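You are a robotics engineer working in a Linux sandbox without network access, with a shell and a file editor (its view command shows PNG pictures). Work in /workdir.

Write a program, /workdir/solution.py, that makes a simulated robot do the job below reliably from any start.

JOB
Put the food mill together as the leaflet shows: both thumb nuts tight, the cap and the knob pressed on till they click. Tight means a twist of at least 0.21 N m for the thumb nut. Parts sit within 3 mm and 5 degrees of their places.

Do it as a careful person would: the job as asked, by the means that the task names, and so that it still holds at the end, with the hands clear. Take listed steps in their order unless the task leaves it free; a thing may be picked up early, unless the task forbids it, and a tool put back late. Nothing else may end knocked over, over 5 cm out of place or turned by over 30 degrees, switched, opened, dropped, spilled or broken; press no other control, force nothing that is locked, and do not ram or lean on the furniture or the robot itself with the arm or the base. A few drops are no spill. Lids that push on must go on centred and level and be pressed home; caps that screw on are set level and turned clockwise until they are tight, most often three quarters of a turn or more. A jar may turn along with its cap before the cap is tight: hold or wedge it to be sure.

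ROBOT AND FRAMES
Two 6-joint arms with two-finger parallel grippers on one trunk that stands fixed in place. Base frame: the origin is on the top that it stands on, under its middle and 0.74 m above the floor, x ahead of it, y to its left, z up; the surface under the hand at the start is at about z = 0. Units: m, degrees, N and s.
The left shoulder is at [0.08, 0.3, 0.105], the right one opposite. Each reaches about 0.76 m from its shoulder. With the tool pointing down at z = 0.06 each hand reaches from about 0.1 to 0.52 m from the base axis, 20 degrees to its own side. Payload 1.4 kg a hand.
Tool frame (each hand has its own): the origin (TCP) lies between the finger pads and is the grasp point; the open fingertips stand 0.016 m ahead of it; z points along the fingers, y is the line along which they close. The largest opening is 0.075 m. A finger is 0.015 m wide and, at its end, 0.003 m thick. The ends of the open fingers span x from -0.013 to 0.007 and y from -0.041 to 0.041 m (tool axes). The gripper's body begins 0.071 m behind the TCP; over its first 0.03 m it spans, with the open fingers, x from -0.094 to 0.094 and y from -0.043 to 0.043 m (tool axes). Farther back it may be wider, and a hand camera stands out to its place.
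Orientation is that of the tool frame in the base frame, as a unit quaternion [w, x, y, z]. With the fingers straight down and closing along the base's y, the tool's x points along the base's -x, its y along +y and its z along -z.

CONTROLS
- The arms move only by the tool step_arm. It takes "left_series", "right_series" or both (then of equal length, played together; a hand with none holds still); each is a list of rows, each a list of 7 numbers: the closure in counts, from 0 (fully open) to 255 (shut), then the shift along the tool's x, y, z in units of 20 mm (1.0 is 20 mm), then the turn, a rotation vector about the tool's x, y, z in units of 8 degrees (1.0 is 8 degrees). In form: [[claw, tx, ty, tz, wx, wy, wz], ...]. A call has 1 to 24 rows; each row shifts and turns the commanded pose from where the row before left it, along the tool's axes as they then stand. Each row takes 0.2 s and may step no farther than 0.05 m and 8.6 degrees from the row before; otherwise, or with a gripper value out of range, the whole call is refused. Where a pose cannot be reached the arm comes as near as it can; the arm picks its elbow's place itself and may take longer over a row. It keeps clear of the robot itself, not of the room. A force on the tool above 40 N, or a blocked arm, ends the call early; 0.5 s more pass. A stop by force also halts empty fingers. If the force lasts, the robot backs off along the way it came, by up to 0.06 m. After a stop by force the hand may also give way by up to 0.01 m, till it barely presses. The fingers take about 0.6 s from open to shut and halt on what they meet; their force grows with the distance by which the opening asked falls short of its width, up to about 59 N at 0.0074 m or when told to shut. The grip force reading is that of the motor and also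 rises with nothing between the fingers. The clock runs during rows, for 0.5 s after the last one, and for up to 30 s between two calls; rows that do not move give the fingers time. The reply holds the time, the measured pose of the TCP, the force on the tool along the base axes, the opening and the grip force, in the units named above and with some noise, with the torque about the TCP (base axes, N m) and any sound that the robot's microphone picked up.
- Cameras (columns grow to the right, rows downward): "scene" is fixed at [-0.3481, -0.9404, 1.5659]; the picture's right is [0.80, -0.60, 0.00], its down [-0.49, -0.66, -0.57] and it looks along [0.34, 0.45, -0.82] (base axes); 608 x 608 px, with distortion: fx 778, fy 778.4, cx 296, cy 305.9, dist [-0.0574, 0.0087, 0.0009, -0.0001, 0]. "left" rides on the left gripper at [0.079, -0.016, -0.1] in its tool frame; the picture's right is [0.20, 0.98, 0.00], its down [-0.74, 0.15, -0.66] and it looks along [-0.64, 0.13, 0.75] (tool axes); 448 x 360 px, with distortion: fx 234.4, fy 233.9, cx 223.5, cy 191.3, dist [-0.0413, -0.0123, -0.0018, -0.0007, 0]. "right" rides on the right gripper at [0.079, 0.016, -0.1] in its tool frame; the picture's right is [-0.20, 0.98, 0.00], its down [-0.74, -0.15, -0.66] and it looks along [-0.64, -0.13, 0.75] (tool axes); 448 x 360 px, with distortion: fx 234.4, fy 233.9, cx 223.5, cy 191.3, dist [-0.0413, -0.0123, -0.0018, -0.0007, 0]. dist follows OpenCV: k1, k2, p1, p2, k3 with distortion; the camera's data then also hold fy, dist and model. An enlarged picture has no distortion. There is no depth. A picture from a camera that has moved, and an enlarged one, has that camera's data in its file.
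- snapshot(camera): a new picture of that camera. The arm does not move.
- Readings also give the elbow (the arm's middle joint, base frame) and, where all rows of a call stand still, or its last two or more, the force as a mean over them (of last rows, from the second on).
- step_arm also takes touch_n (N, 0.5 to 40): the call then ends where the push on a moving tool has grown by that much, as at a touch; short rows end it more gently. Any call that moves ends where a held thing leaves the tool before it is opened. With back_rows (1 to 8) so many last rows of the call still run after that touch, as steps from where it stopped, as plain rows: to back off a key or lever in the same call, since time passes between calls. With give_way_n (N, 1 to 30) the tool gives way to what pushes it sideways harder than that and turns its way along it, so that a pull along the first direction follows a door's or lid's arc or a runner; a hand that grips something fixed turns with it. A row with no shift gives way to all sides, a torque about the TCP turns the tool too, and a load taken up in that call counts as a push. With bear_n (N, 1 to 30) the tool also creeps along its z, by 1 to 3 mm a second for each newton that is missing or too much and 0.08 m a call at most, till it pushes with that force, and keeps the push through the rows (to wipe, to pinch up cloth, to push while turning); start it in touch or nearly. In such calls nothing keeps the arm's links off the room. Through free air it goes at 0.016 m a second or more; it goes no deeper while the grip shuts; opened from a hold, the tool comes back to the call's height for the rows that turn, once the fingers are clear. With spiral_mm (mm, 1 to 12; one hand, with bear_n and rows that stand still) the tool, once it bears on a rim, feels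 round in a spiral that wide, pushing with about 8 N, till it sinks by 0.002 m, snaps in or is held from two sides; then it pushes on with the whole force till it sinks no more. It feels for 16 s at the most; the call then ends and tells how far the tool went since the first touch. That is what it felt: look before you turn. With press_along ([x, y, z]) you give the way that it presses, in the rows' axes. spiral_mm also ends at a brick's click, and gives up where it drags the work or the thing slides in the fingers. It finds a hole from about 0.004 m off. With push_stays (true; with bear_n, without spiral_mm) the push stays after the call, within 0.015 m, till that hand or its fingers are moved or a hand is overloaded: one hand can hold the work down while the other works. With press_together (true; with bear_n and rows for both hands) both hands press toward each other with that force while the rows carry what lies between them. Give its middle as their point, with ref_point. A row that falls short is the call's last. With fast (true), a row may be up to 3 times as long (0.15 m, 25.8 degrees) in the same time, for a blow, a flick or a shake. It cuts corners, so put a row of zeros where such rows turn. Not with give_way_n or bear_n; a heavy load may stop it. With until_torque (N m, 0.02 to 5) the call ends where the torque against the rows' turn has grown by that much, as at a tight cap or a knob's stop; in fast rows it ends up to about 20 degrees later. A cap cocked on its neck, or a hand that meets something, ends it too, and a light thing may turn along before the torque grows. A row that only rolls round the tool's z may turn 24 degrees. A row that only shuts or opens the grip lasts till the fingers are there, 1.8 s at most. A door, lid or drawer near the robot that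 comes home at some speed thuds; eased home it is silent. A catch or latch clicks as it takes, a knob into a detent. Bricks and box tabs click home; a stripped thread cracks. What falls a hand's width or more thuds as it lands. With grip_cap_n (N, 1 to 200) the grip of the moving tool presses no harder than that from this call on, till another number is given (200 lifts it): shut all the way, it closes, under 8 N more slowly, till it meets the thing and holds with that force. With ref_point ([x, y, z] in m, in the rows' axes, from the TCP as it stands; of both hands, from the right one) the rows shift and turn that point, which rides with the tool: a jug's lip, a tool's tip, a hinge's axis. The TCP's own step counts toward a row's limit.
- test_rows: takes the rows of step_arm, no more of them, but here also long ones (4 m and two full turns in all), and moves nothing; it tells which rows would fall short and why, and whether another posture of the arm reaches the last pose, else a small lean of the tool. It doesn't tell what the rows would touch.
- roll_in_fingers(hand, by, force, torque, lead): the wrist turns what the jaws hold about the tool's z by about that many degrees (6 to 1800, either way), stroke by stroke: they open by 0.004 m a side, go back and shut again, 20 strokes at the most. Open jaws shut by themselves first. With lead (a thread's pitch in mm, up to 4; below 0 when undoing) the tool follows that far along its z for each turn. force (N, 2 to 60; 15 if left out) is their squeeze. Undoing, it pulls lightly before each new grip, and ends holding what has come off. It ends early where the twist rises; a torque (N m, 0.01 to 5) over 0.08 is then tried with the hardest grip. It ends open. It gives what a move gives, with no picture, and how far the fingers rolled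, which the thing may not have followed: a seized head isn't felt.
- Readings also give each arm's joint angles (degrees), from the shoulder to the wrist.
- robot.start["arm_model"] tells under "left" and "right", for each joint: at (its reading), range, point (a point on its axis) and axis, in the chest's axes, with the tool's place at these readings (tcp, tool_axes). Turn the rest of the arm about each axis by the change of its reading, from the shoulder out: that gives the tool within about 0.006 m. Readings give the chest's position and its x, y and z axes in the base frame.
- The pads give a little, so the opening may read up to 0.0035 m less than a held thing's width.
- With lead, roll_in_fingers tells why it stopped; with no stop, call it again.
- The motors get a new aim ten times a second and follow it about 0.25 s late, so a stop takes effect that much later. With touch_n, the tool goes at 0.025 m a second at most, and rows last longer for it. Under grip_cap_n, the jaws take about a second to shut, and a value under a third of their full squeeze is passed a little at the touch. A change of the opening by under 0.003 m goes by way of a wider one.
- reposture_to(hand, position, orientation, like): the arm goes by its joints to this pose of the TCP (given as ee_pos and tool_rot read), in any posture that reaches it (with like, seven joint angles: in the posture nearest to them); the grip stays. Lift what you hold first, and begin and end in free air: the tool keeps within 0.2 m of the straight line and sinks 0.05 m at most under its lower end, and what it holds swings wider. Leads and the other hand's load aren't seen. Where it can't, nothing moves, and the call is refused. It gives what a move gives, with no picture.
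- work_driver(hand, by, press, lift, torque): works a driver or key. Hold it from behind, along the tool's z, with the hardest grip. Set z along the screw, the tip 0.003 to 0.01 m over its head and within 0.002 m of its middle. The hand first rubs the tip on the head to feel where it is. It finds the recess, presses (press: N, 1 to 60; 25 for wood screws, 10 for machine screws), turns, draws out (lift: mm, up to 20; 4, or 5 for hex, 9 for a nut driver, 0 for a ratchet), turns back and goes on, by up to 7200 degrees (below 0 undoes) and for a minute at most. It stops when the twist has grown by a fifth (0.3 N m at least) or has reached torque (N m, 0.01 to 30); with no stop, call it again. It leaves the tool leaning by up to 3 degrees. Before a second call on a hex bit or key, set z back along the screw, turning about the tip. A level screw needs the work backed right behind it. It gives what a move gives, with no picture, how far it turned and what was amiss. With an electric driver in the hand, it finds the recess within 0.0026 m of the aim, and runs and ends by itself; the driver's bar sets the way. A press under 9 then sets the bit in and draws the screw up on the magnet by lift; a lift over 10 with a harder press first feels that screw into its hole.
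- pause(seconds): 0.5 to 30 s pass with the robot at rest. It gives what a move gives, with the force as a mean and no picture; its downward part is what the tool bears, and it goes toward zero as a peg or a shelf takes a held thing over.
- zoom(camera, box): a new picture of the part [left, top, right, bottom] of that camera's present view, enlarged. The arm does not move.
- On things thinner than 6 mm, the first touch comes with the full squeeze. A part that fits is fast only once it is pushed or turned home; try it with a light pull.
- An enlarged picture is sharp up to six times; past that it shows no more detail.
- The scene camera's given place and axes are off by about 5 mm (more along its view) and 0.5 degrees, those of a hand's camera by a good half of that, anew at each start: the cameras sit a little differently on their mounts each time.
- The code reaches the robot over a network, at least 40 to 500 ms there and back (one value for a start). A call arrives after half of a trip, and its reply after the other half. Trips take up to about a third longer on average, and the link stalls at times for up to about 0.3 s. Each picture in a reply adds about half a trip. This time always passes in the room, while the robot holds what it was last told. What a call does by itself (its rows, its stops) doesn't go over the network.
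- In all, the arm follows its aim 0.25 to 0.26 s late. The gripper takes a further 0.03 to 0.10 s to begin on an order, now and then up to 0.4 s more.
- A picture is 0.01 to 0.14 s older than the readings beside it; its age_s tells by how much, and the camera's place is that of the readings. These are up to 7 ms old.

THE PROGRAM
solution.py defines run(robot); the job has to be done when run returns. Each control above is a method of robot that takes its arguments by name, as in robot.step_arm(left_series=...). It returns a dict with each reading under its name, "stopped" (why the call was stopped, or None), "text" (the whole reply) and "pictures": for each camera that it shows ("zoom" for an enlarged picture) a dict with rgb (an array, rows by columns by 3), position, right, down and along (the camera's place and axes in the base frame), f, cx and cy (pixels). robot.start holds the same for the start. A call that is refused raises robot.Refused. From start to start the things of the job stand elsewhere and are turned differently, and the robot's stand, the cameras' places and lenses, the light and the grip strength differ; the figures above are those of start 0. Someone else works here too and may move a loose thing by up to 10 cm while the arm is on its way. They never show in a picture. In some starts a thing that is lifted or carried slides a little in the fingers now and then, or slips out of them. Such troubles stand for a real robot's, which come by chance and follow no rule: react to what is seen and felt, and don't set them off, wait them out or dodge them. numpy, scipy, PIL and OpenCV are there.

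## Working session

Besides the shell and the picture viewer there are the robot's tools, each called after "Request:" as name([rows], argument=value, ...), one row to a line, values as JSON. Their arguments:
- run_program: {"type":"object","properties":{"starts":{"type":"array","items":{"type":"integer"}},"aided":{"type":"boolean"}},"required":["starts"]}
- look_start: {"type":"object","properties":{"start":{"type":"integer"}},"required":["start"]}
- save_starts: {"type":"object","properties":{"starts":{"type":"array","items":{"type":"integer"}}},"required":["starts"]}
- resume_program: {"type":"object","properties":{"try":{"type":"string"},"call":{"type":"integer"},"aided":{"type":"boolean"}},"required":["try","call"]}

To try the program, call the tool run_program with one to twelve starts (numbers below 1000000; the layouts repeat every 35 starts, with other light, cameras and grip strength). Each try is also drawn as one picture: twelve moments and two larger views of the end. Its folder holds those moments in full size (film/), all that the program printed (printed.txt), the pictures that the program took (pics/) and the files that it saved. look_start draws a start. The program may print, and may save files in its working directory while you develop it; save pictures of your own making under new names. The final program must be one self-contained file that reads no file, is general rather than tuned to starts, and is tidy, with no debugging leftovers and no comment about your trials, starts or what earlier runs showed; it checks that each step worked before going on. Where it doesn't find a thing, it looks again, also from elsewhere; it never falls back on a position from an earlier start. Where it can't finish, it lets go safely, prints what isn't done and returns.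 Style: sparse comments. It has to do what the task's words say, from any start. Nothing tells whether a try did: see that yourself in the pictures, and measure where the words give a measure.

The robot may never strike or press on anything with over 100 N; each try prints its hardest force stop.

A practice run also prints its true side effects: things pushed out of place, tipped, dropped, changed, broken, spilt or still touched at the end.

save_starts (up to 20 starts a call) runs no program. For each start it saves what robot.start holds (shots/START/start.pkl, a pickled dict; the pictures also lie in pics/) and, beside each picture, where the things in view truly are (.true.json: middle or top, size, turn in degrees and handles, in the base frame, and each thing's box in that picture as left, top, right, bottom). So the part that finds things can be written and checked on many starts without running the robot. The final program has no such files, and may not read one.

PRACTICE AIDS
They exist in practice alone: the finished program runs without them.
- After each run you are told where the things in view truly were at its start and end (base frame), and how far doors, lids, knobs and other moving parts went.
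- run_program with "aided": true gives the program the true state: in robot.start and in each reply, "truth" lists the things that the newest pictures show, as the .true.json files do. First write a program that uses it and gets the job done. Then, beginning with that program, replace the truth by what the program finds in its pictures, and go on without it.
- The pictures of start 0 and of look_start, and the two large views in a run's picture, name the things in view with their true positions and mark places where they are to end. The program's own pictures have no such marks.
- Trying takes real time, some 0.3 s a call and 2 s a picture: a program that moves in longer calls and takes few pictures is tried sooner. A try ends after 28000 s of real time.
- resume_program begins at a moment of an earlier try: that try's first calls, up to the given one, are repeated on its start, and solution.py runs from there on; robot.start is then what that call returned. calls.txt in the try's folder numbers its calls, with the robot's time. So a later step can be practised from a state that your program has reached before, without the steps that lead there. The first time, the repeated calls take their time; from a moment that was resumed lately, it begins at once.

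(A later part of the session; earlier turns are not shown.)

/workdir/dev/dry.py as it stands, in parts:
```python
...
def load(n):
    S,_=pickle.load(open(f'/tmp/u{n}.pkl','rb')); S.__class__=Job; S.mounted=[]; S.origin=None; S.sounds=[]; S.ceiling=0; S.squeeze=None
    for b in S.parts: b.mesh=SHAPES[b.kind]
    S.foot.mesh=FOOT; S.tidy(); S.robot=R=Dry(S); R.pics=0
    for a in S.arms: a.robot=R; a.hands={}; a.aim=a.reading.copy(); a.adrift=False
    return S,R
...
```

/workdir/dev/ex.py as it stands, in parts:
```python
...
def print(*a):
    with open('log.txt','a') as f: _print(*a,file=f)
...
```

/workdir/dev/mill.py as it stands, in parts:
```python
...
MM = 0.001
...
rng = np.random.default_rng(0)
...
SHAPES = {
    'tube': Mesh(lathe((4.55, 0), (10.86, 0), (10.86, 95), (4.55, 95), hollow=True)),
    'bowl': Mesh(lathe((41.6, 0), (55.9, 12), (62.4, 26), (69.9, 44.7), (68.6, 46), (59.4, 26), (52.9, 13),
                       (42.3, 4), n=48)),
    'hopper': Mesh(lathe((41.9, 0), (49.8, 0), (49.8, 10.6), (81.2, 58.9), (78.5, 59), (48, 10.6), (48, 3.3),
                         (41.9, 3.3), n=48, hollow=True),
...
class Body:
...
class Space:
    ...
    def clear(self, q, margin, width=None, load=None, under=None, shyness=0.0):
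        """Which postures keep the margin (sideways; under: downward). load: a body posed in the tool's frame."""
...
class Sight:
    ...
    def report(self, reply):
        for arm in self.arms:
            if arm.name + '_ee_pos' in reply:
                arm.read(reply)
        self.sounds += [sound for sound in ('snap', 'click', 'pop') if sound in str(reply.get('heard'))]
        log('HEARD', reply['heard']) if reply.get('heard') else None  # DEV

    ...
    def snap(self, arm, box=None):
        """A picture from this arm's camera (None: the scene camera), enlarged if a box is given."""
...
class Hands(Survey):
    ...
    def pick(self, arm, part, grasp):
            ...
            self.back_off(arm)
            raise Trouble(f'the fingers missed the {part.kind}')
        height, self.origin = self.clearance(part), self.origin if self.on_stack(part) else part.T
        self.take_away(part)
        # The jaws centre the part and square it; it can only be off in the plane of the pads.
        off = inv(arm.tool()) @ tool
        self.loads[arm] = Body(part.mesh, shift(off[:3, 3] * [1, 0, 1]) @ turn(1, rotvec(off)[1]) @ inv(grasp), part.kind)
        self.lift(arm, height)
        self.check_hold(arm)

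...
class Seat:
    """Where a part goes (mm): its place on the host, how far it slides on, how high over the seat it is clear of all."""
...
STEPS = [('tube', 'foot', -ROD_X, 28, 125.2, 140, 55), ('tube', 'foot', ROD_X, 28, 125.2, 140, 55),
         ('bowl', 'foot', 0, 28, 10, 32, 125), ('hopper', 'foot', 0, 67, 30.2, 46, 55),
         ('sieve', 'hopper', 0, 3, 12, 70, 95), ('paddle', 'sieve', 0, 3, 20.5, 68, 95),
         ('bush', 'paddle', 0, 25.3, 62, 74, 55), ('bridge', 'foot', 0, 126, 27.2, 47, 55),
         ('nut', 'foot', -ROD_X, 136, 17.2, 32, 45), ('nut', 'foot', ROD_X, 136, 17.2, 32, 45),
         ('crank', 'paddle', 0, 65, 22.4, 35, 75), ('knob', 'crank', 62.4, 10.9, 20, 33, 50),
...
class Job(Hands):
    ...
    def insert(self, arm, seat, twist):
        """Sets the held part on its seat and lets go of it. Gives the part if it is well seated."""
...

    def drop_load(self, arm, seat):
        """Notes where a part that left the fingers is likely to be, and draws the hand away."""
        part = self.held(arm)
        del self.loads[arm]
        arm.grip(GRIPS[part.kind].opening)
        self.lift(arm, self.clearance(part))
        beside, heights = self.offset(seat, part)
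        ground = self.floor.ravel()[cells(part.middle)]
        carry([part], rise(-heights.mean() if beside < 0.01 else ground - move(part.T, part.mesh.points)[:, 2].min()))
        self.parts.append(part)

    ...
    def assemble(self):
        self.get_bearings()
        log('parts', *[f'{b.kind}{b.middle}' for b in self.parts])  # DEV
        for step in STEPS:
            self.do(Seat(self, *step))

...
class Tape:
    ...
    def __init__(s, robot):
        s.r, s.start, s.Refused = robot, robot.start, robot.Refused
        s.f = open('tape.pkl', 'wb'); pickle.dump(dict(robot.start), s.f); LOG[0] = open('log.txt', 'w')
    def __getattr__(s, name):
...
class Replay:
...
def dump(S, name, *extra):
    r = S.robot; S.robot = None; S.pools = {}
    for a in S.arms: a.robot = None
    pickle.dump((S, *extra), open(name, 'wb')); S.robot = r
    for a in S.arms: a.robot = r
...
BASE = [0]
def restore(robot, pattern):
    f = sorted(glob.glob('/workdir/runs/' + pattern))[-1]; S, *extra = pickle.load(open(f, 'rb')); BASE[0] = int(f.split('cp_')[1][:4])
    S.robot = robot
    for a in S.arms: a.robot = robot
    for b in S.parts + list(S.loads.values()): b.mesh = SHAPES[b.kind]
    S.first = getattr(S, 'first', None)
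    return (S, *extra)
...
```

```bash
cd /workdir && cp dev/mill.py /tmp/mill018.py && cat > /tmp/marks.py <<'EOF'
def light(S):
    """Small copy of what changes."""
    b = lambda x: (x.kind, x.T.copy())
    return dict(arms=[{k: copy.deepcopy(getattr(a, k)) for k in ('reading', 'width', 'aim', 'claw', 'adrift', 'force', 'moment')} for a in S.arms], foot=S.foot.T.copy(), home=S.home,
                parts=[b(x) for x in S.parts], mounted=[S.parts.index(x) for x in S.mounted], loads={a.name: b(x) for a, x in S.loads.items()}, origin=S.origin, rng=rng.bit_generator.state)
def mark(S, name, *args):
    if MARKS[0]:
        code = lambda x: ('arm', x.name) if isinstance(x, Arm) else ('part', S.parts.index(x)) if isinstance(x, Body) and x in S.parts else ('body', x.kind, x.T.copy()) if isinstance(x, Body) else ('seat', len(S.mounted) - (x.kind == 'nut' and len(S.mounted) > 8 and S.mounted[-1].kind == 'nut' and np.allclose(x.place[0, 3], STEPS[len(S.mounted) - 1][2] * MM))) if isinstance(x, Seat) else ('raw', x)
        pickle.dump((NOW[1], name, light(S), [code(x) for x in args]), MARKS[0]); MARKS[0].flush()
def marks(run):
    f, out = open(f'/workdir/runs/{run}/marks.pkl', 'rb'), []
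    while True:
        try: out.append(pickle.load(f))
        except Exception: return out
def goto(run, m, cache={}):
    """The job as it was at a mark, on a replay of the tape."""
    n, name, L, args = m
    cp = [f for f in sorted(glob.glob(f'/workdir/runs/{run}/cp_*')) if int(f.split('cp_')[1][:4]) <= n and '_step' in f][-1]
    if cp not in cache:
        R = cache.get(run) or Replay(run); cache.clear(); cache[run] = R; cache[cp] = restore(R, cp.split('runs/')[1])[0]
    S = cache[cp]; BASE[0] = 0; NOW[1] = n; arms = {a.name: a for a in S.arms}
    for a, d in zip(S.arms, L['arms']): a.__dict__.update(copy.deepcopy(d))
    S.foot.T, S.home, S.origin = L['foot'].copy(), L['home'], L['origin']; S.parts = [Body(SHAPES[k], T.copy(), k) for k, T in L['parts']]
    S.mounted = [S.parts[i] for i in L['mounted']]; S.loads = {arms[a]: Body(SHAPES[k], T.copy(), k) for a, (k, T) in L['loads'].items()}; rng.bit_generator.state = L['rng']
    return S, [arms[x[1]] if x[0] == 'arm' else S.parts[x[1]] if x[0] == 'part' else Body(SHAPES[x[1]], x[2].copy(), x[1]) if x[0] == 'body' else Seat(S, *STEPS[x[1]]) if x[0] == 'seat' else x[1] for x in args]
def views_between(S, a, b):
    """The pictures of calls a+1..b."""
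    R, out = S.robot, []
    for k in range(a + 1, min(b, len(R.calls)) + 1):
        name, args, d = R.calls[k - 1]
        if isinstance(d, str): continue
        if name in ('snapshot', 'zoom'):
            NOW[1] = k - 1; out.append(S.snap({x.name: x for x in S.arms}.get(args['camera']), args.get('box'))); out[-1].zoomed = name == 'zoom'
        else: S.report(d)
    return out
MARKS = [None]
EOF
cat /tmp/marks.py >> dev/hooks.py; sed -i "s/LOG\[0\] = open('log.txt', 'w')/LOG[0] = open('log.txt', 'w'); MARKS[0] = open('marks.pkl', 'wb')/" dev/hooks.py
mkdir -p /tmp/old && (cat /tmp/mill018.py /tmp/marks.py) > /tmp/old/mill.py && cat > /tmp/rp.py <<'EOF'
import sys; sys.path.insert(0,'/tmp/old')
import mill; from mill import *
run=sys.argv[1]; R=Replay(run); mill.MARKS[0]=open(f'/workdir/runs/{run}/marks.pkl','wb'); mill.log=lambda *a:None
files=[f for f in sorted(glob.glob(f'{R.dir}/pics/*.png'), key=lambda f: int(f.split('/')[-1].split('_')[0])) if '/000_' not in f]
def wrap(name):
    f=getattr(Job,name)
    def g(S,*a): mark(S,name,*a); return f(S,*a)
    setattr(Job,name,g)
for n in ('measure','check_hold','inspect','drop_load','plan'): wrap(n)
try: Job(R).assemble()
except Exception as e: print(run,repr(e))
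print(run,NOW[1],len(R.calls))
EOF
(for s in 3 4 5 1; do timeout 900 python /tmp/rp.py 018_start$s; done > /tmp/rp1.txt 2>&1 &) ; (for s in 6 9 8; do timeout 900 python /tmp/rp.py 018_start$s; done > /tmp/rp2.txt 2>&1 &); sleep 1; sed -n 1,55p src/10_geo.py; sed -n 1,58p src/20_shapes.py
```

```text
"""Assembles the food mill.

Known shapes are fitted to the edges in the pictures. That calibrates both arms against the mill's
foot, finds the loose parts, and measures each held part against its seat before it is lowered.
"""
import copy

import cv2
import numpy as np
from scipy.spatial import cKDTree
from scipy.spatial.transform import Rotation

cv2.setNumThreads(1)
MM = 0.001
DEG = np.pi / 180
UP = np.array([0.0, 0.0, 1.0])
norm = np.linalg.norm
rng = np.random.default_rng(0)


class Trouble(Exception):
    """An attempt went wrong; the step may be tried again."""


class Slip(Trouble):
    """The hand no longer holds its part."""


# ---------------------------------------------------------------- poses (4x4, any leading axes)

def shift(p):
    p = np.asarray(p, float)
    T = np.tile(np.eye(4), p.shape[:-1] + (1, 1))
    T[..., :3, 3] = p
    return T


def turn(axis, angle):
    T = np.tile(np.eye(4), np.shape(angle) + (1, 1))
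    i, j = (axis + 1) % 3, (axis + 2) % 3
    T[..., i, i] = T[..., j, j] = np.cos(angle)
    T[..., j, i], T[..., i, j] = np.sin(angle), -np.sin(angle)
    return T


def rise(height):
    return shift(np.multiply.outer(height, UP))


def pose(R, p):
    T = shift(p)
    T[..., :3, :3] = R
    return T




# ---------------------------------------------------------------- shapes (mm; origin under the middle)

class Mesh:
    def __init__(self, *solids):
        starts = np.cumsum([0] + [len(v) for v, _ in solids])
        self.points = np.vstack([v for v, _ in solids]) * MM
        faces = np.vstack([f + s for (_, f), s in zip(solids, starts)])
        a, b, c = self.points[faces.T]
        normals = np.cross(b - a, c - a)
        real = norm(normals, axis=1) > 1e-13
        self.faces, self.normals = faces[real], unit(normals[real])
        self.areas = norm(normals[real], axis=1) / 2
        self.levels = (self.normals * a[real]).sum(1)
        sides = np.sort(np.vstack([self.faces[:, k] for k in ([0, 1], [1, 2], [2, 0])]), axis=1)
        order = np.lexsort(sides.T)
        sides, owner = sides[order], order % len(self.faces)
        twin = np.flatnonzero((sides[1:] == sides[:-1]).all(1))
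        self.edges, self.flanks = sides[twin], np.c_[owner[twin], owner[twin + 1]]
        self.sharp = angle(*self.normals[self.flanks.T]) > 38 * DEG
        self.middle = (self.points.min(0) + self.points.max(0)) / 2
        self.radius = norm(self.points - self.middle, axis=1).max()
        self.samples, self.contours = {}, {}

    def dots(self, step):
        """Points all over the surface, about a step apart."""
        if step not in self.samples:
            dice = np.random.default_rng(0)
            a, b = self.points[self.edges[self.sharp].T]
            k = np.repeat(np.arange(len(a)), np.ceil(3 * norm(a - b, axis=1) / step).astype(int))
            on_edges = a[k] + dice.random((len(k), 1)) * (b - a)[k]
            k = np.repeat(np.arange(len(self.faces)), np.ceil(3 * self.areas / step ** 2).astype(int))
            on_faces = (dice.dirichlet([1, 1, 1], len(k))[..., None] * self.points[self.faces[k]]).sum(1)
            P = np.vstack([self.points, on_edges, on_faces])
            cell = np.round(P / step).astype(np.int64) @ [1 << 40, 1 << 20, 1]
            self.samples[step] = P[np.unique(cell, return_index=True)[1]]
        return self.samples[step]


def loft(*rings, hollow=False):
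    m, n = len(rings), len(rings[0])
    V, i = np.vstack(rings), np.arange(n)
    j, F = (i + 1) % n, []
    for k in range(m if hollow else m - 1):
        a, b = k * n, (k + 1) % m * n
        F += [np.c_[a + i, a + j, b + j], np.c_[a + i, b + j, b + i]]
    if not hollow:
        V = np.vstack([V, np.mean(rings[0], 0), np.mean(rings[-1], 0)])
        F += [np.c_[j, i, [m * n] * n], np.c_[(m - 1) * n + i, (m - 1) * n + j, [m * n + 1] * n]]
    return V, np.vstack(F)


def ring(r, z, n=32, x=0.0):
    a, r = np.arange(n) * 2 * np.pi / n, r * (1 + np.pi ** 2 / (3 * n * n))
    return np.c_[x + r * np.cos(a), r * np.sin(a), [z] * n]
```

```bash
cd /workdir && ls && wc -l src/* && cat /tmp/rp1.txt /tmp/rp2.txt | tail -30; ls runs/018_start*/marks.pkl; ps aux | grep python | head
```

```text
build.py
dev
mont.py
pics
runs
shots
solution.py
src
start0
t1.py
t2.py
tab.py
    97 src/10_geo.py
   137 src/20_shapes.py
   279 src/30_vision.py
   222 src/40_arm.py
   136 src/50_space.py
   227 src/60_sight.py
   309 src/70_survey.py
    87 src/80_grips.py
   317 src/85_hands.py
   408 src/90_job.py
  2219 total
runs/018_start3/marks.pkl
runs/018_start6/marks.pkl
agent     6956  0.0  0.0   7696  3180 ?        S    04:50   0:00 timeout 900 python /tmp/rp.py 018_start3
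agent     6957  0.0  0.0   7696  3168 ?        S    04:50   0:00 timeout 900 python /tmp/rp.py 018_start6
agent     6986  0.0  0.0   4320  2632 ?        S    04:51   0:00 grep python
```

```bash
cd /workdir && cat src/00* 2>/dev/null; cat src/10_geo.py src/20_shapes.py
```

```text
"""Assembles the food mill.

Known shapes are fitted to the edges in the pictures. That calibrates both arms against the mill's
foot, finds the loose parts, and measures each held part against its seat before it is lowered.
"""
import copy

import cv2
import numpy as np
from scipy.spatial import cKDTree
from scipy.spatial.transform import Rotation

cv2.setNumThreads(1)
MM = 0.001
DEG = np.pi / 180
UP = np.array([0.0, 0.0, 1.0])
norm = np.linalg.norm
rng = np.random.default_rng(0)


class Trouble(Exception):
    """An attempt went wrong; the step may be tried again."""


class Slip(Trouble):
    """The hand no longer holds its part."""


# ---------------------------------------------------------------- poses (4x4, any leading axes)

def shift(p):
    p = np.asarray(p, float)
    T = np.tile(np.eye(4), p.shape[:-1] + (1, 1))
    T[..., :3, 3] = p
    return T


def turn(axis, angle):
    T = np.tile(np.eye(4), np.shape(angle) + (1, 1))
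    i, j = (axis + 1) % 3, (axis + 2) % 3
    T[..., i, i] = T[..., j, j] = np.cos(angle)
    T[..., j, i], T[..., i, j] = np.sin(angle), -np.sin(angle)
    return T


def rise(height):
    return shift(np.multiply.outer(height, UP))


def pose(R, p):
    T = shift(p)
    T[..., :3, :3] = R
    return T


def inv(T):
    R = np.swapaxes(T[..., :3, :3], -1, -2)
    return pose(R, -(R @ T[..., :3, 3:])[..., 0])


def move(T, P):
    P = np.asarray(P, float)
    if P.ndim == 1:
        return T[..., :3, :3] @ P + T[..., :3, 3]
    return P @ np.swapaxes(T[..., :3, :3], -1, -2) + T[..., None, :3, 3]


def spin(rotvec, pivot=(0, 0, 0)):
    R = Rotation.from_rotvec(rotvec).as_matrix()
    return pose(R, pivot - R @ np.asarray(pivot, float))


def rotvec(T):
    return Rotation.from_matrix(T[..., :3, :3]).as_rotvec()


def unit(v):
    return v / (norm(v, axis=-1, keepdims=True) + 1e-12)


def angle(a, b):
    return np.arccos(np.clip((unit(a) * unit(b)).sum(-1), -1, 1))


def between(A, B, t):
    """Poses on the straight way from A to B."""
    R = Rotation.from_rotvec(np.multiply.outer(t, rotvec(B @ inv(A)))).as_matrix()
    return pose(R @ A[:3, :3], A[:3, 3] + np.multiply.outer(t, B[:3, 3] - A[:3, 3]))


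def each(A, B):
    """All products of a pose from A and one from B."""
    return (A.reshape(-1, 1, 4, 4) @ B.reshape(1, -1, 4, 4)).reshape(-1, 4, 4)


def degrees(*args):
    return np.arange(*args) * DEG


# ---------------------------------------------------------------- shapes (mm; origin under the middle)

class Mesh:
    def __init__(self, *solids):
        starts = np.cumsum([0] + [len(v) for v, _ in solids])
        self.points = np.vstack([v for v, _ in solids]) * MM
        faces = np.vstack([f + s for (_, f), s in zip(solids, starts)])
        a, b, c = self.points[faces.T]
        normals = np.cross(b - a, c - a)
        real = norm(normals, axis=1) > 1e-13
        self.faces, self.normals = faces[real], unit(normals[real])
        self.areas = norm(normals[real], axis=1) / 2
        self.levels = (self.normals * a[real]).sum(1)
        sides = np.sort(np.vstack([self.faces[:, k] for k in ([0, 1], [1, 2], [2, 0])]), axis=1)
        order = np.lexsort(sides.T)
        sides, owner = sides[order], order % len(self.faces)
        twin = np.flatnonzero((sides[1:] == sides[:-1]).all(1))
        self.edges, self.flanks = sides[twin], np.c_[owner[twin], owner[twin + 1]]
        self.sharp = angle(*self.normals[self.flanks.T]) > 38 * DEG
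        self.middle = (self.points.min(0) + self.points.max(0)) / 2
        self.radius = norm(self.points - self.middle, axis=1).max()
        self.samples, self.contours = {}, {}

    def dots(self, step):
        """Points all over the surface, about a step apart."""
        if step not in self.samples:
            dice = np.random.default_rng(0)
            a, b = self.points[self.edges[self.sharp].T]
            k = np.repeat(np.arange(len(a)), np.ceil(3 * norm(a - b, axis=1) / step).astype(int))
            on_edges = a[k] + dice.random((len(k), 1)) * (b - a)[k]
            k = np.repeat(np.arange(len(self.faces)), np.ceil(3 * self.areas / step ** 2).astype(int))
            on_faces = (dice.dirichlet([1, 1, 1], len(k))[..., None] * self.points[self.faces[k]]).sum(1)
            P = np.vstack([self.points, on_edges, on_faces])
            cell = np.round(P / step).astype(np.int64) @ [1 << 40, 1 << 20, 1]
            self.samples[step] = P[np.unique(cell, return_index=True)[1]]
        return self.samples[step]


def loft(*rings, hollow=False):
    m, n = len(rings), len(rings[0])
    V, i = np.vstack(rings), np.arange(n)
    j, F = (i + 1) % n, []
    for k in range(m if hollow else m - 1):
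        a, b = k * n, (k + 1) % m * n
        F += [np.c_[a + i, a + j, b + j], np.c_[a + i, b + j, b + i]]
    if not hollow:
        V = np.vstack([V, np.mean(rings[0], 0), np.mean(rings[-1], 0)])
        F += [np.c_[j, i, [m * n] * n], np.c_[(m - 1) * n + i, (m - 1) * n + j, [m * n + 1] * n]]
    return V, np.vstack(F)


def ring(r, z, n=32, x=0.0):
    a, r = np.arange(n) * 2 * np.pi / n, r * (1 + np.pi ** 2 / (3 * n * n))
    return np.c_[x + r * np.cos(a), r * np.sin(a), [z] * n]


def lathe(*profile, n=32, x=0.0, hollow=False):
    return loft(*[ring(r, z, n, x) for r, z in profile], hollow=hollow)


def rect(x0, x1, y0, y1, z, r=0.0):
    corners = (x1 - r, y1 - r), (x0 + r, y1 - r), (x0 + r, y0 + r), (x1 - r, y0 + r)
    return np.array([[x + r * np.cos(a), y + r * np.sin(a), z] for k, (x, y) in enumerate(corners)
                     for a in (k + np.linspace(0, 1, 5 if r else 1)) * np.pi / 2])


def box(x0, x1, y0, y1, z0, z1, r=0.0):
    return loft(rect(x0, x1, y0, y1, z0, r), rect(x0, x1, y0, y1, z1, r))


def rod(a, b, r, n=10, ends=0.0):
    a, b = np.array(a, float), np.array(b, float)
    z = unit(b - a)
    x = unit(np.cross(z, [0.3, 0.5, 0.8]))
    V, F = lathe((r, -ends), (r, norm(b - a) + ends), n=n)
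    return a + V @ np.array([x, np.cross(z, x), z]), F


def bore(r, z0, z1, x):
    return lathe((r, z0), (r + 0.3, (z0 + z1) / 2), (r, z1 + 0.01), n=16, x=x, hollow=True)


def blade(start):
    return loft(*[move(turn(2, (start + 120 * t) * DEG) @ rise(0.3 + 15.7 * t),
                       [[9, 0, 0], [9, 0, 3.2], [43, 0, 3.2], [43, 0, 0]]) for t in np.linspace(0, 1, 13)])


def jaw(side, width, pad=False):
    """One finger in the tool's frame; pad: only the part whose edges show clearly."""
    levels = [(-61, -95, 5.4, 25.6), (-53, -95, 4.2, 24), (-42, -61, 3.1, 20.6)]
    if pad:
        levels = [(-60.8, -72, 5.4, 25.6), (-48, -62.7, 3.5, 23.1)]
    return loft(*[rect(x, 6.5, *sorted(side * (width / 2 + np.array([inner, outer]))), z)
                  for z, x, inner, outer in levels + [(-10.7, -29.1, 0.9, 7.6), (16, -5.9, 0, 2.8)]])


def gripper(width, side):
    """The whole hand at this opening (mm)."""
    span = max(width / 2 + 27, 46)
    return Mesh(jaw(1, width), jaw(-1, width), box(-95, 7, -span, span, -69, -61), box(-90, 4, -46, 46, -88, -69),
                rod((-44, 0, -88), (-44, 0, -150), 31), rod((-20, 0, -120), (80, -16 * side, -114), 7, 4),
                rod((79, -16 * side, -100), (95, -19 * side, -119), 16, 8))


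ROD_X, ROD_TOP, BOARD_TOP, FOOT_TOP = 102, 153.2, 16, 28
FOOT_PLATE = box(-124.5, 124.5, -69.5, 69.5, BOARD_TOP, FOOT_TOP, 24)
FOOT_RING = lathe((52.5, FOOT_TOP), (50.5, 33), (48.5, 33), (46.5, FOOT_TOP), (47.5, 23), n=48, hollow=True)
RODS = [lathe((3.9, FOOT_TOP), (3.9, 151.5), (2.9, ROD_TOP), n=16, x=x) for x in (-ROD_X, ROD_X)]
BOARD = Mesh(box(-408, 408, -88, 218, 0, BOARD_TOP))
FOOT = Mesh(FOOT_PLATE, FOOT_RING, *RODS)
LOBES = 14.4 + 0.52 * np.cos(np.arange(48) * np.pi / 2)

SHAPES = {
    'tube': Mesh(lathe((4.55, 0), (10.86, 0), (10.86, 95), (4.55, 95), hollow=True)),
    'bowl': Mesh(lathe((41.6, 0), (55.9, 12), (62.4, 26), (69.9, 44.7), (68.6, 46), (59.4, 26), (52.9, 13),
                       (42.3, 4), n=48)),
    'hopper': Mesh(lathe((41.9, 0), (49.8, 0), (49.8, 10.6), (81.2, 58.9), (78.5, 59), (48, 10.6), (48, 3.3),
                         (41.9, 3.3), n=48, hollow=True),
                   box(81, 117, -15, 15, 56, 59), box(-117, -81, -15, 15, 56, 59),
                   bore(5, 56, 59, ROD_X), bore(5, 56, 59, -ROD_X)),
    'sieve': Mesh(lathe((47, 0), (47, 2.7), n=48), lathe((6.1, 2.7), (6.1, 19.7), (4.2, 23.5), n=16)),
    'paddle': Mesh(lathe((11.9, 0), (11.9, 24.5), (10.9, 25.5), n=24), lathe((6.4, 25.5), (6.4, 64.2), (5.6, 65), n=20),
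                   box(-4, 4, -4, 4, 65, 76.2), lathe((2.9, 76.2), (2.9, 86.3), (1.8, 87.4), n=16), blade(0), blade(180)),
    'bush': Mesh(lathe((7.2, 0), (11.9, 0), (11.9, 27), (7.2, 27), hollow=True)),
    'bridge': Mesh(box(-117, 117, -13.85, 13.85, 0, 10),
                   bore(4.7, 0, 10, ROD_X), bore(4.7, 0, 10, -ROD_X), bore(7.75, 0, 10, 0)),
    'nut': Mesh(loft(ring(4.3, 0, 48), ring(9.56, 0, 48), ring(9.56, 5, 48), ring(LOBES, 5, 48), ring(LOBES, 17, 48),
                     ring(4.3, 18, 48), hollow=True)),
    'crank': Mesh(loft(rect(-4.93, 4.93, -4.93, 4.93, 0, 0.05), rect(-12, 72.3, -12.1, 12.1, 0, 6),
                       rect(-12, 72.3, -12.1, 12.1, 10.9, 6), rect(-4.93, 4.93, -4.93, 4.93, 10.9, 0.05), hollow=True),
                  lathe((4.46, 10.9), (4.46, 29.8), (3.2, 31), n=16, x=62.4)),
    'knob': Mesh(lathe((4.5, 15), (4.5, 0), (10.9, 0), (10.9, 7), (14.4, 16), (14.9, 22), (14.9, 34), (13.7, 38.5),
                       (10.8, 41), (6, 42))),
    'cap': Mesh(lathe((3.25, 9), (3.25, 0), (10.9, 0), (10.9, 13), (10.5, 15), (9.3, 16.4), (7, 17))),
}
```

```bash
cd /workdir && cat src/30_vision.py
```

```text
# ---------------------------------------------------------------- fitting shapes to pictures

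class Body:
    def __init__(self, mesh, T, kind=None):
        self.mesh, self.T, self.kind = mesh, T, kind

    @property
    def middle(self):
        return move(self.T, self.mesh.middle)


def camera_pose(picture):
    u, _, v = np.linalg.svd(np.c_[picture['right'], picture['down'], picture['along']])
    return pose(u @ v, picture['position'])


class View:
    """An undistorted picture, its camera's pose T, and the robot's own parts that may stand in the way."""

    def __init__(self, picture):
        self.rgb, self.f = np.asarray(picture['rgb']), picture['f']
        self.centre = np.array([picture['cx'], picture['cy']])
        self.K = np.array([[self.f, 0, self.centre[0]], [0, self.f, self.centre[1]], [0, 0, 1]])
        if picture.get('dist') is not None:
            lens = self.K.copy()
            lens[1, 1] = picture['fy']
            self.rgb = cv2.undistort(self.rgb, lens, np.asarray(picture['dist']), None, self.K)
        self.size = np.array(self.rgb.shape[1::-1])
        self.T = camera_pose(picture)
        self.riders, self.screens, self.arm, self.q, self.maps = [], [], None, None, {}

    def pixel(self, P):
        return self.centre + self.f * P[..., :2] / np.maximum(P[..., 2:], MM)

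    def project(self, P):
        return self.pixel(move(inv(self.T), P))

    def shows(self, u, rim=3):
        return ((u > rim) & (u < self.size - 1 - rim)).all(-1)

    def obstacles(self, bodies):
        """Meshes with their poses in the camera's frame."""
        back = inv(self.T)
        return self.riders + [(b.mesh, back @ b.T) for b in self.screens + list(bodies)]

    def mask(self, obstacles):
        out = np.zeros(self.rgb.shape[:2], np.uint8)
        for mesh, M in obstacles:
            P = move(M, mesh.points)[mesh.faces[mesh.normals @ inv(M)[:3, 3] > mesh.levels]]
            for corners in np.round(self.pixel(P[P[..., 2].min(1) > 0.01]) * 8).astype(np.int32):
                cv2.fillConvexPoly(out, corners, 1, shift=3)
        return out

    def on_level(self, z):
        """The homography from (x, y) at this height to pixels."""
        M = inv(self.T)[:3]
        return self.K @ np.c_[M[:, :2], M[:, 2] * z + M[:, 3]]


def hidden(P, mesh, M, slack):
    """Which of these points, in the camera's frame, lie behind the mesh."""
    out, rays = np.zeros(len(P), bool), unit(P)
    middle = move(M, mesh.middle)
    near = np.flatnonzero(middle @ middle - (rays @ middle) ** 2 < mesh.radius ** 2)
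    front = mesh.faces[mesh.normals @ inv(M)[:3, 3] - mesh.levels > 1e-6] if len(near) else []
    if len(front):
        a, b, c = move(M, mesh.points)[front.T]
        sides = np.cross([b, c, a], [c, a, b])
        sides = (sides / (sides[0] * a).sum(1)[:, None]).astype(np.float32)
        a, b, c = sides @ (P[near] - slack * rays[near]).T.astype(np.float32)
        out[near] = ((np.minimum(np.minimum(a, b), c) >= -1e-6) & (a + b + c > 1)).any(0)
    return out


class Outline:
    """Samples along the edges that a body should show in a view."""

    def __init__(self, view, body, others=(), count=240):
        self.view, self.body = view, body
        mesh, M = body.mesh, inv(view.T) @ body.T
        front = (mesh.normals @ inv(M)[:3, 3] > mesh.levels)[mesh.flanks]
        rim = front[:, 0] != front[:, 1]
        shown = np.flatnonzero(rim | (mesh.sharp & front[:, 0]))
        a, b = move(M, mesh.points)[mesh.edges[shown].T]
        length = np.minimum(norm(view.pixel(a) - view.pixel(b), axis=1), 700) * (np.maximum(a, b)[:, 2] > 0.03)
        ends = np.cumsum(length)
        at = np.arange(1, ends[-1], max(2.5, ends[-1] / (8 * count)))
        k = np.searchsorted(ends, at)
        P = b[k] + ((ends[k] - at) / length[k])[:, None] * (a - b)[k]
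        keep = np.flatnonzero((P[:, 2] > 0.03) & view.shows(view.pixel(P)))
        if len(keep) > count:
            keep = keep[np.linspace(0, len(keep) - 1, count).astype(int)]
        keep = keep[~hidden(P[keep], mesh, M, 0.4 * MM)]
        whole = len(keep)
        for other, N in view.obstacles(o for o in others if o is not body):
            if len(keep):
                keep = keep[~hidden(P[keep], other, N, 1.5 * MM)]
        self.share = len(keep) / max(whole, 1)
        P, k = P[keep], k[keep]
        self.points, self.u, self.rim = move(inv(M), P), view.pixel(P), rim[shown][k]
        self.ways, self.along = unit(b - a)[k] @ M[:3, :3], unit(view.pixel(P + 1e-3 * (b - a)[k]) - self.u)
        self.across = self.along[:, ::-1] * [1, -1]
        self.fine = view.f * MM / np.median(P[:, 2]) if len(P) else 1.0      # pixels per mm

    def __len__(self):
        return len(self.u)

    def seek(self, reach, image):
        """Notes the strongest colour steps across each sample."""
        offsets = np.arange(-int(reach) - 3, int(reach) + 4)
        line = self.u[:, None] + offsets[:, None] * self.across[:, None]
        profile = sum(cv2.remap(image, (line + side * self.along[:, None]).astype(np.float32), None, cv2.INTER_LINEAR,
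                                borderMode=cv2.BORDER_REPLICATE).astype(np.float32) for side in (-1.3, 0, 1.3))
        profile = profile.reshape(len(self), len(offsets), -1)
        step = norm(2 * (profile[:, 3:-1] - profile[:, 1:-3]) + (profile[:, 4:] - profile[:, :-4]) / 2, axis=2) / 18
        left, mid, right = step[:, :-2], step[:, 1:-1], step[:, 2:]
        peaks = np.where((mid >= left) & (mid > right) & (mid > 2.2), mid, 0)
        best = np.arange(len(self))[:, None], np.argsort(-peaks, axis=1)[:, :4]
        exact = offsets[3:-3] + (left - right) / 2 / np.minimum(left - 2 * mid + right, -1e-6)
        strength = peaks[best]
        self.found = np.where(strength > 0, exact[best], 1e3)
        self.trust = np.minimum(strength / 10, 1) * np.sqrt(strength / (strength[:, :1] + 1e-9))

    def misfit(self, scale):
        """Each sample's distance to its likeliest edge, its weight, and its slope over a twist of the body."""
        view, W = self.view, move(self.body.T, self.points)
        P = move(inv(view.T), W)
        gaps = self.found - ((view.pixel(P) - self.u) * self.across).sum(1)[:, None]
        weights = self.trust / (1 + (gaps / scale) ** 2) ** 2
        best = np.arange(len(P)), weights.argmax(1)
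        slope = view.f / P[:, 2:] * np.c_[self.across, -(self.across * P[:, :2]).sum(1) / P[:, 2]] @ view.T[:3, :3].T
        return gaps[best], weights[best], np.c_[slope, np.cross(W, slope)]

    def agreement(self):
        slack = max(1.5, 0.45 * self.fine)
        gaps, weights, _ = self.misfit(slack)
        return np.minimum(3 * weights, 1) * (abs(gaps) < slack)


class Freedom:
    """Unknowns that move views or bodies. Each member has a basis from the unknowns to its twist in the base frame."""

    def __init__(self, bases, spread, x=None):
        self.bases, self.spread = bases, np.asarray(spread, float)
        self.x = np.zeros(len(self.spread)) if x is None else x.copy()


def loose(members, pivot, slide, tilt, axes=np.eye(3)):
    """Lets the members move as one, by about so many mm along and degrees about the axes."""
    basis = np.block([[axes, np.cross(pivot, axes.T).T], [np.zeros((3, 3)), axes]])
    spread = np.r_[np.broadcast_to(slide, 3) * MM, np.broadcast_to(tilt, 3) * DEG]
    return Freedom({member: basis for member in members}, spread)


def depth_free(view, point):
    """Lets the camera slide toward the point, so that a slight error in a shape's size is not taken for depth."""
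    return Freedom({view: np.r_[unit(point - view.T[:3, 3]), 0, 0, 0][:, None]}, [8 * MM])


def align(pairs, freedoms, reaches, others=(), paint=None, count=240, pixels=False):
    """Moves what is free till the bodies' outlines lie on the views' edges. reaches: in mm, or in pixels."""
    ends = np.cumsum([0] + [len(f.x) for f in freedoms])
    bases = {}
    for f, a, b in zip(freedoms, ends, ends[1:]):
        for member, basis in f.bases.items():
            bases.setdefault(member, np.zeros((6, ends[-1])))[:, a:b] = basis
    x, prior = np.concatenate([f.x for f in freedoms]), np.concatenate([f.spread for f in freedoms]) ** -2
    for reach in reaches:
        outlines = [o for o in (Outline(view, body, others, count) for view, body in pairs) if len(o) > 3]
        for o in outlines:
            o.reach = reach if pixels else max(reach * o.fine, 3)
            o.seek(o.reach, paint(o.view, o.body) if paint else o.view.rgb)
        for share in (0.7, 0.5, 0.35, 0.25):
            H, g = np.diag(prior), -prior * x
            for o in outlines:
                scale = max(share * o.reach, 0.9)
                gaps, weights, J = o.misfit(scale)
                B = np.zeros((6, len(x))) + bases.get(o.body, 0) - bases.get(o.view, 0)
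                Jw = J.T * weights / scale ** 2
                H, g = H + B.T @ (Jw @ J) @ B, g + B.T @ (Jw @ gaps)
            step = np.linalg.solve(H, g)
            x += step
            for member, basis in bases.items():
                twist, at = basis @ step, member.T[:3, 3]
                member.T = shift(twist[:3] + np.cross(twist[3:], at)) @ spin(twist[3:], at) @ member.T
    for f, a, b in zip(freedoms, ends, ends[1:]):
        f.x = x[a:b]
    return outlines


def agreement(outlines):
    return np.concatenate([o.agreement() for o in outlines]).mean() if outlines else 0.0


def edge_maps(view, coarse):
    """Edge strength in eight directions, in the picture shrunk by this factor."""
    if coarse not in view.maps:
        image = cv2.GaussianBlur(view.rgb.astype(np.float32), (0, 0), 0.5 * coarse + 0.3)
        image = cv2.resize(image, None, fx=1 / coarse, fy=1 / coarse)
        gx, gy = cv2.Sobel(image, -1, 1, 0, scale=1 / 8), cv2.Sobel(image, -1, 0, 1, scale=1 / 8)
        xx, xy, yy = (gx * gx).sum(2), (gx * gy).sum(2), (gy * gy).sum(2)
        steep, way = np.sqrt(xx + yy), np.arctan2(2 * xy, xx - yy) / 2
        strength = 255 * steep / (steep + 3) * steep / (cv2.dilate(steep, np.ones((3, 3))) + 1e-3)
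        maps = [np.uint8(strength * np.cos(way - k * np.pi / 8) ** 6) for k in range(8)]
        view.maps[coarse] = np.array([np.maximum(m, cv2.dilate(m, np.ones((3, 3))) // 4 * 3) for m in maps])
    return view.maps[coarse]


SIDES = unit(np.c_[turn(2, np.arange(240) * 2.39996)[:, :2, 0], np.tan(np.arcsin(np.linspace(-0.995, 0.995, 240)))])


def contour(mesh, side):
    """Points on the edges that the mesh shows to this side, and the edges' directions."""
    if side not in mesh.contours:
        eye = mesh.middle + 0.25 * SIDES[side]
        front = (mesh.normals @ eye > mesh.levels)[mesh.flanks]
        a, b = mesh.points[mesh.edges[(front[:, 0] != front[:, 1]) | (mesh.sharp & front[:, 0])].T]
        length = norm(np.cross(b - a, SIDES[side]), axis=1)
        at = np.linspace(0.003, 0.997, 160) * length.sum()
        k = np.searchsorted(np.cumsum(length), at)
        P = b[k] + ((np.cumsum(length)[k] - at) / length[k])[:, None] * (a - b)[k]
        keep = np.flatnonzero(~hidden(P - eye, mesh, shift(-eye), 0.4 * MM))
        keep = keep[np.linspace(0, len(keep) - 1, 48).astype(int)]
        mesh.contours[side] = P[keep], unit(b - a)[k[keep]]
    return mesh.contours[side]


def tally(view, P, ways, shifts, grain, covered=None):
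    """For each set of edge points (base frame) and each shift: how much of it lies on edges, to about this grain."""
    middle = P[0].mean(0)
    coarse = int(np.clip(np.round(grain * view.f / norm(view.T[:3, 3] - middle) / 1.3), 1, 8))
    maps = edge_maps(view, coarse)
    if covered is not None:
        maps = np.where(cv2.resize(np.uint8(covered), maps.shape[:0:-1], interpolation=cv2.INTER_NEAREST), np.uint8(50), maps)
    u = view.project(P)
    along = view.project(P + MM * ways) - u
    ways = np.round(np.arctan2(along[..., 0], -along[..., 1]) * 8 / np.pi).astype(np.int32) % 8
    steps = np.round((view.project(middle + shifts) - view.project(middle)) / coarse).astype(np.int32).clip(-99, 99)
    rim = 2 * abs(steps).max() + 2
    maps = np.pad(maps, ((0, 0), (rim, rim), (rim, rim)), constant_values=50)
    _, rows, columns = maps.shape
    u = np.clip(np.round((u + 0.5) / coarse - 0.5) + rim, rim // 2, [columns - rim // 2 - 1, rows - rim // 2 - 1]).astype(np.int32)
    at, steps = (ways * rows + u[..., 1]) * columns + u[..., 0], steps[:, 1] * columns + steps[:, 0]
    total = np.zeros((len(P), len(steps)), np.uint16)
    for point in at.T:
        total += maps.take(point[:, None] + steps)
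    return total / np.float32(255 * at.shape[1])


def votes(view, mesh, poses, shifts, grain, covered=None):
    """The tally for a mesh in each of these poses."""
    sides, which = np.unique(((move(inv(poses), view.T[:3, 3]) - mesh.middle) @ SIDES.T).argmax(1), return_inverse=True)
    P, ways = np.swapaxes([contour(mesh, side) for side in sides], 0, 1)[:, which]
    return tally(view, move(poses, P), move(poses, P + ways) - move(poses, P), shifts, grain, covered)


def best_step(bodies, views, others, shifts, grain, motions=np.eye(4)[None]):
    """The motion and shift after which the bodies' outlines lie best on the views' edges; small ones are preferred."""
    outlines = [o for o in (Outline(view, body, others, 90) for view in views for body in bodies) if len(o) > 5]
    total = np.ones((len(motions), len(shifts)))
    for o in outlines:
        poses = motions @ o.body.T
        total += len(o) * tally(o.view, move(poses, o.points), o.ways @ np.swapaxes(poses[:, :3, :3], 1, 2), shifts, grain)
    total *= 1 - 22 * norm(shifts, axis=1) - 0.25 * norm(rotvec(motions), axis=1)[:, None]
    m, k = np.unravel_index(total.argmax(), total.shape)
    return shift(shifts[k]) @ motions[m]


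def carry(members, motion):
    for member in members:
        member.T = motion @ member.T


def lattice(reach, step, heights=(0,)):
    """Shifts within a disc, at each of these heights."""
    line = np.arange(-round(reach / step), round(reach / step) + 1) * step
    return np.array([[x, y, z] for x in line for y in line for z in heights if np.hypot(x, y) < reach + step / 2])
```

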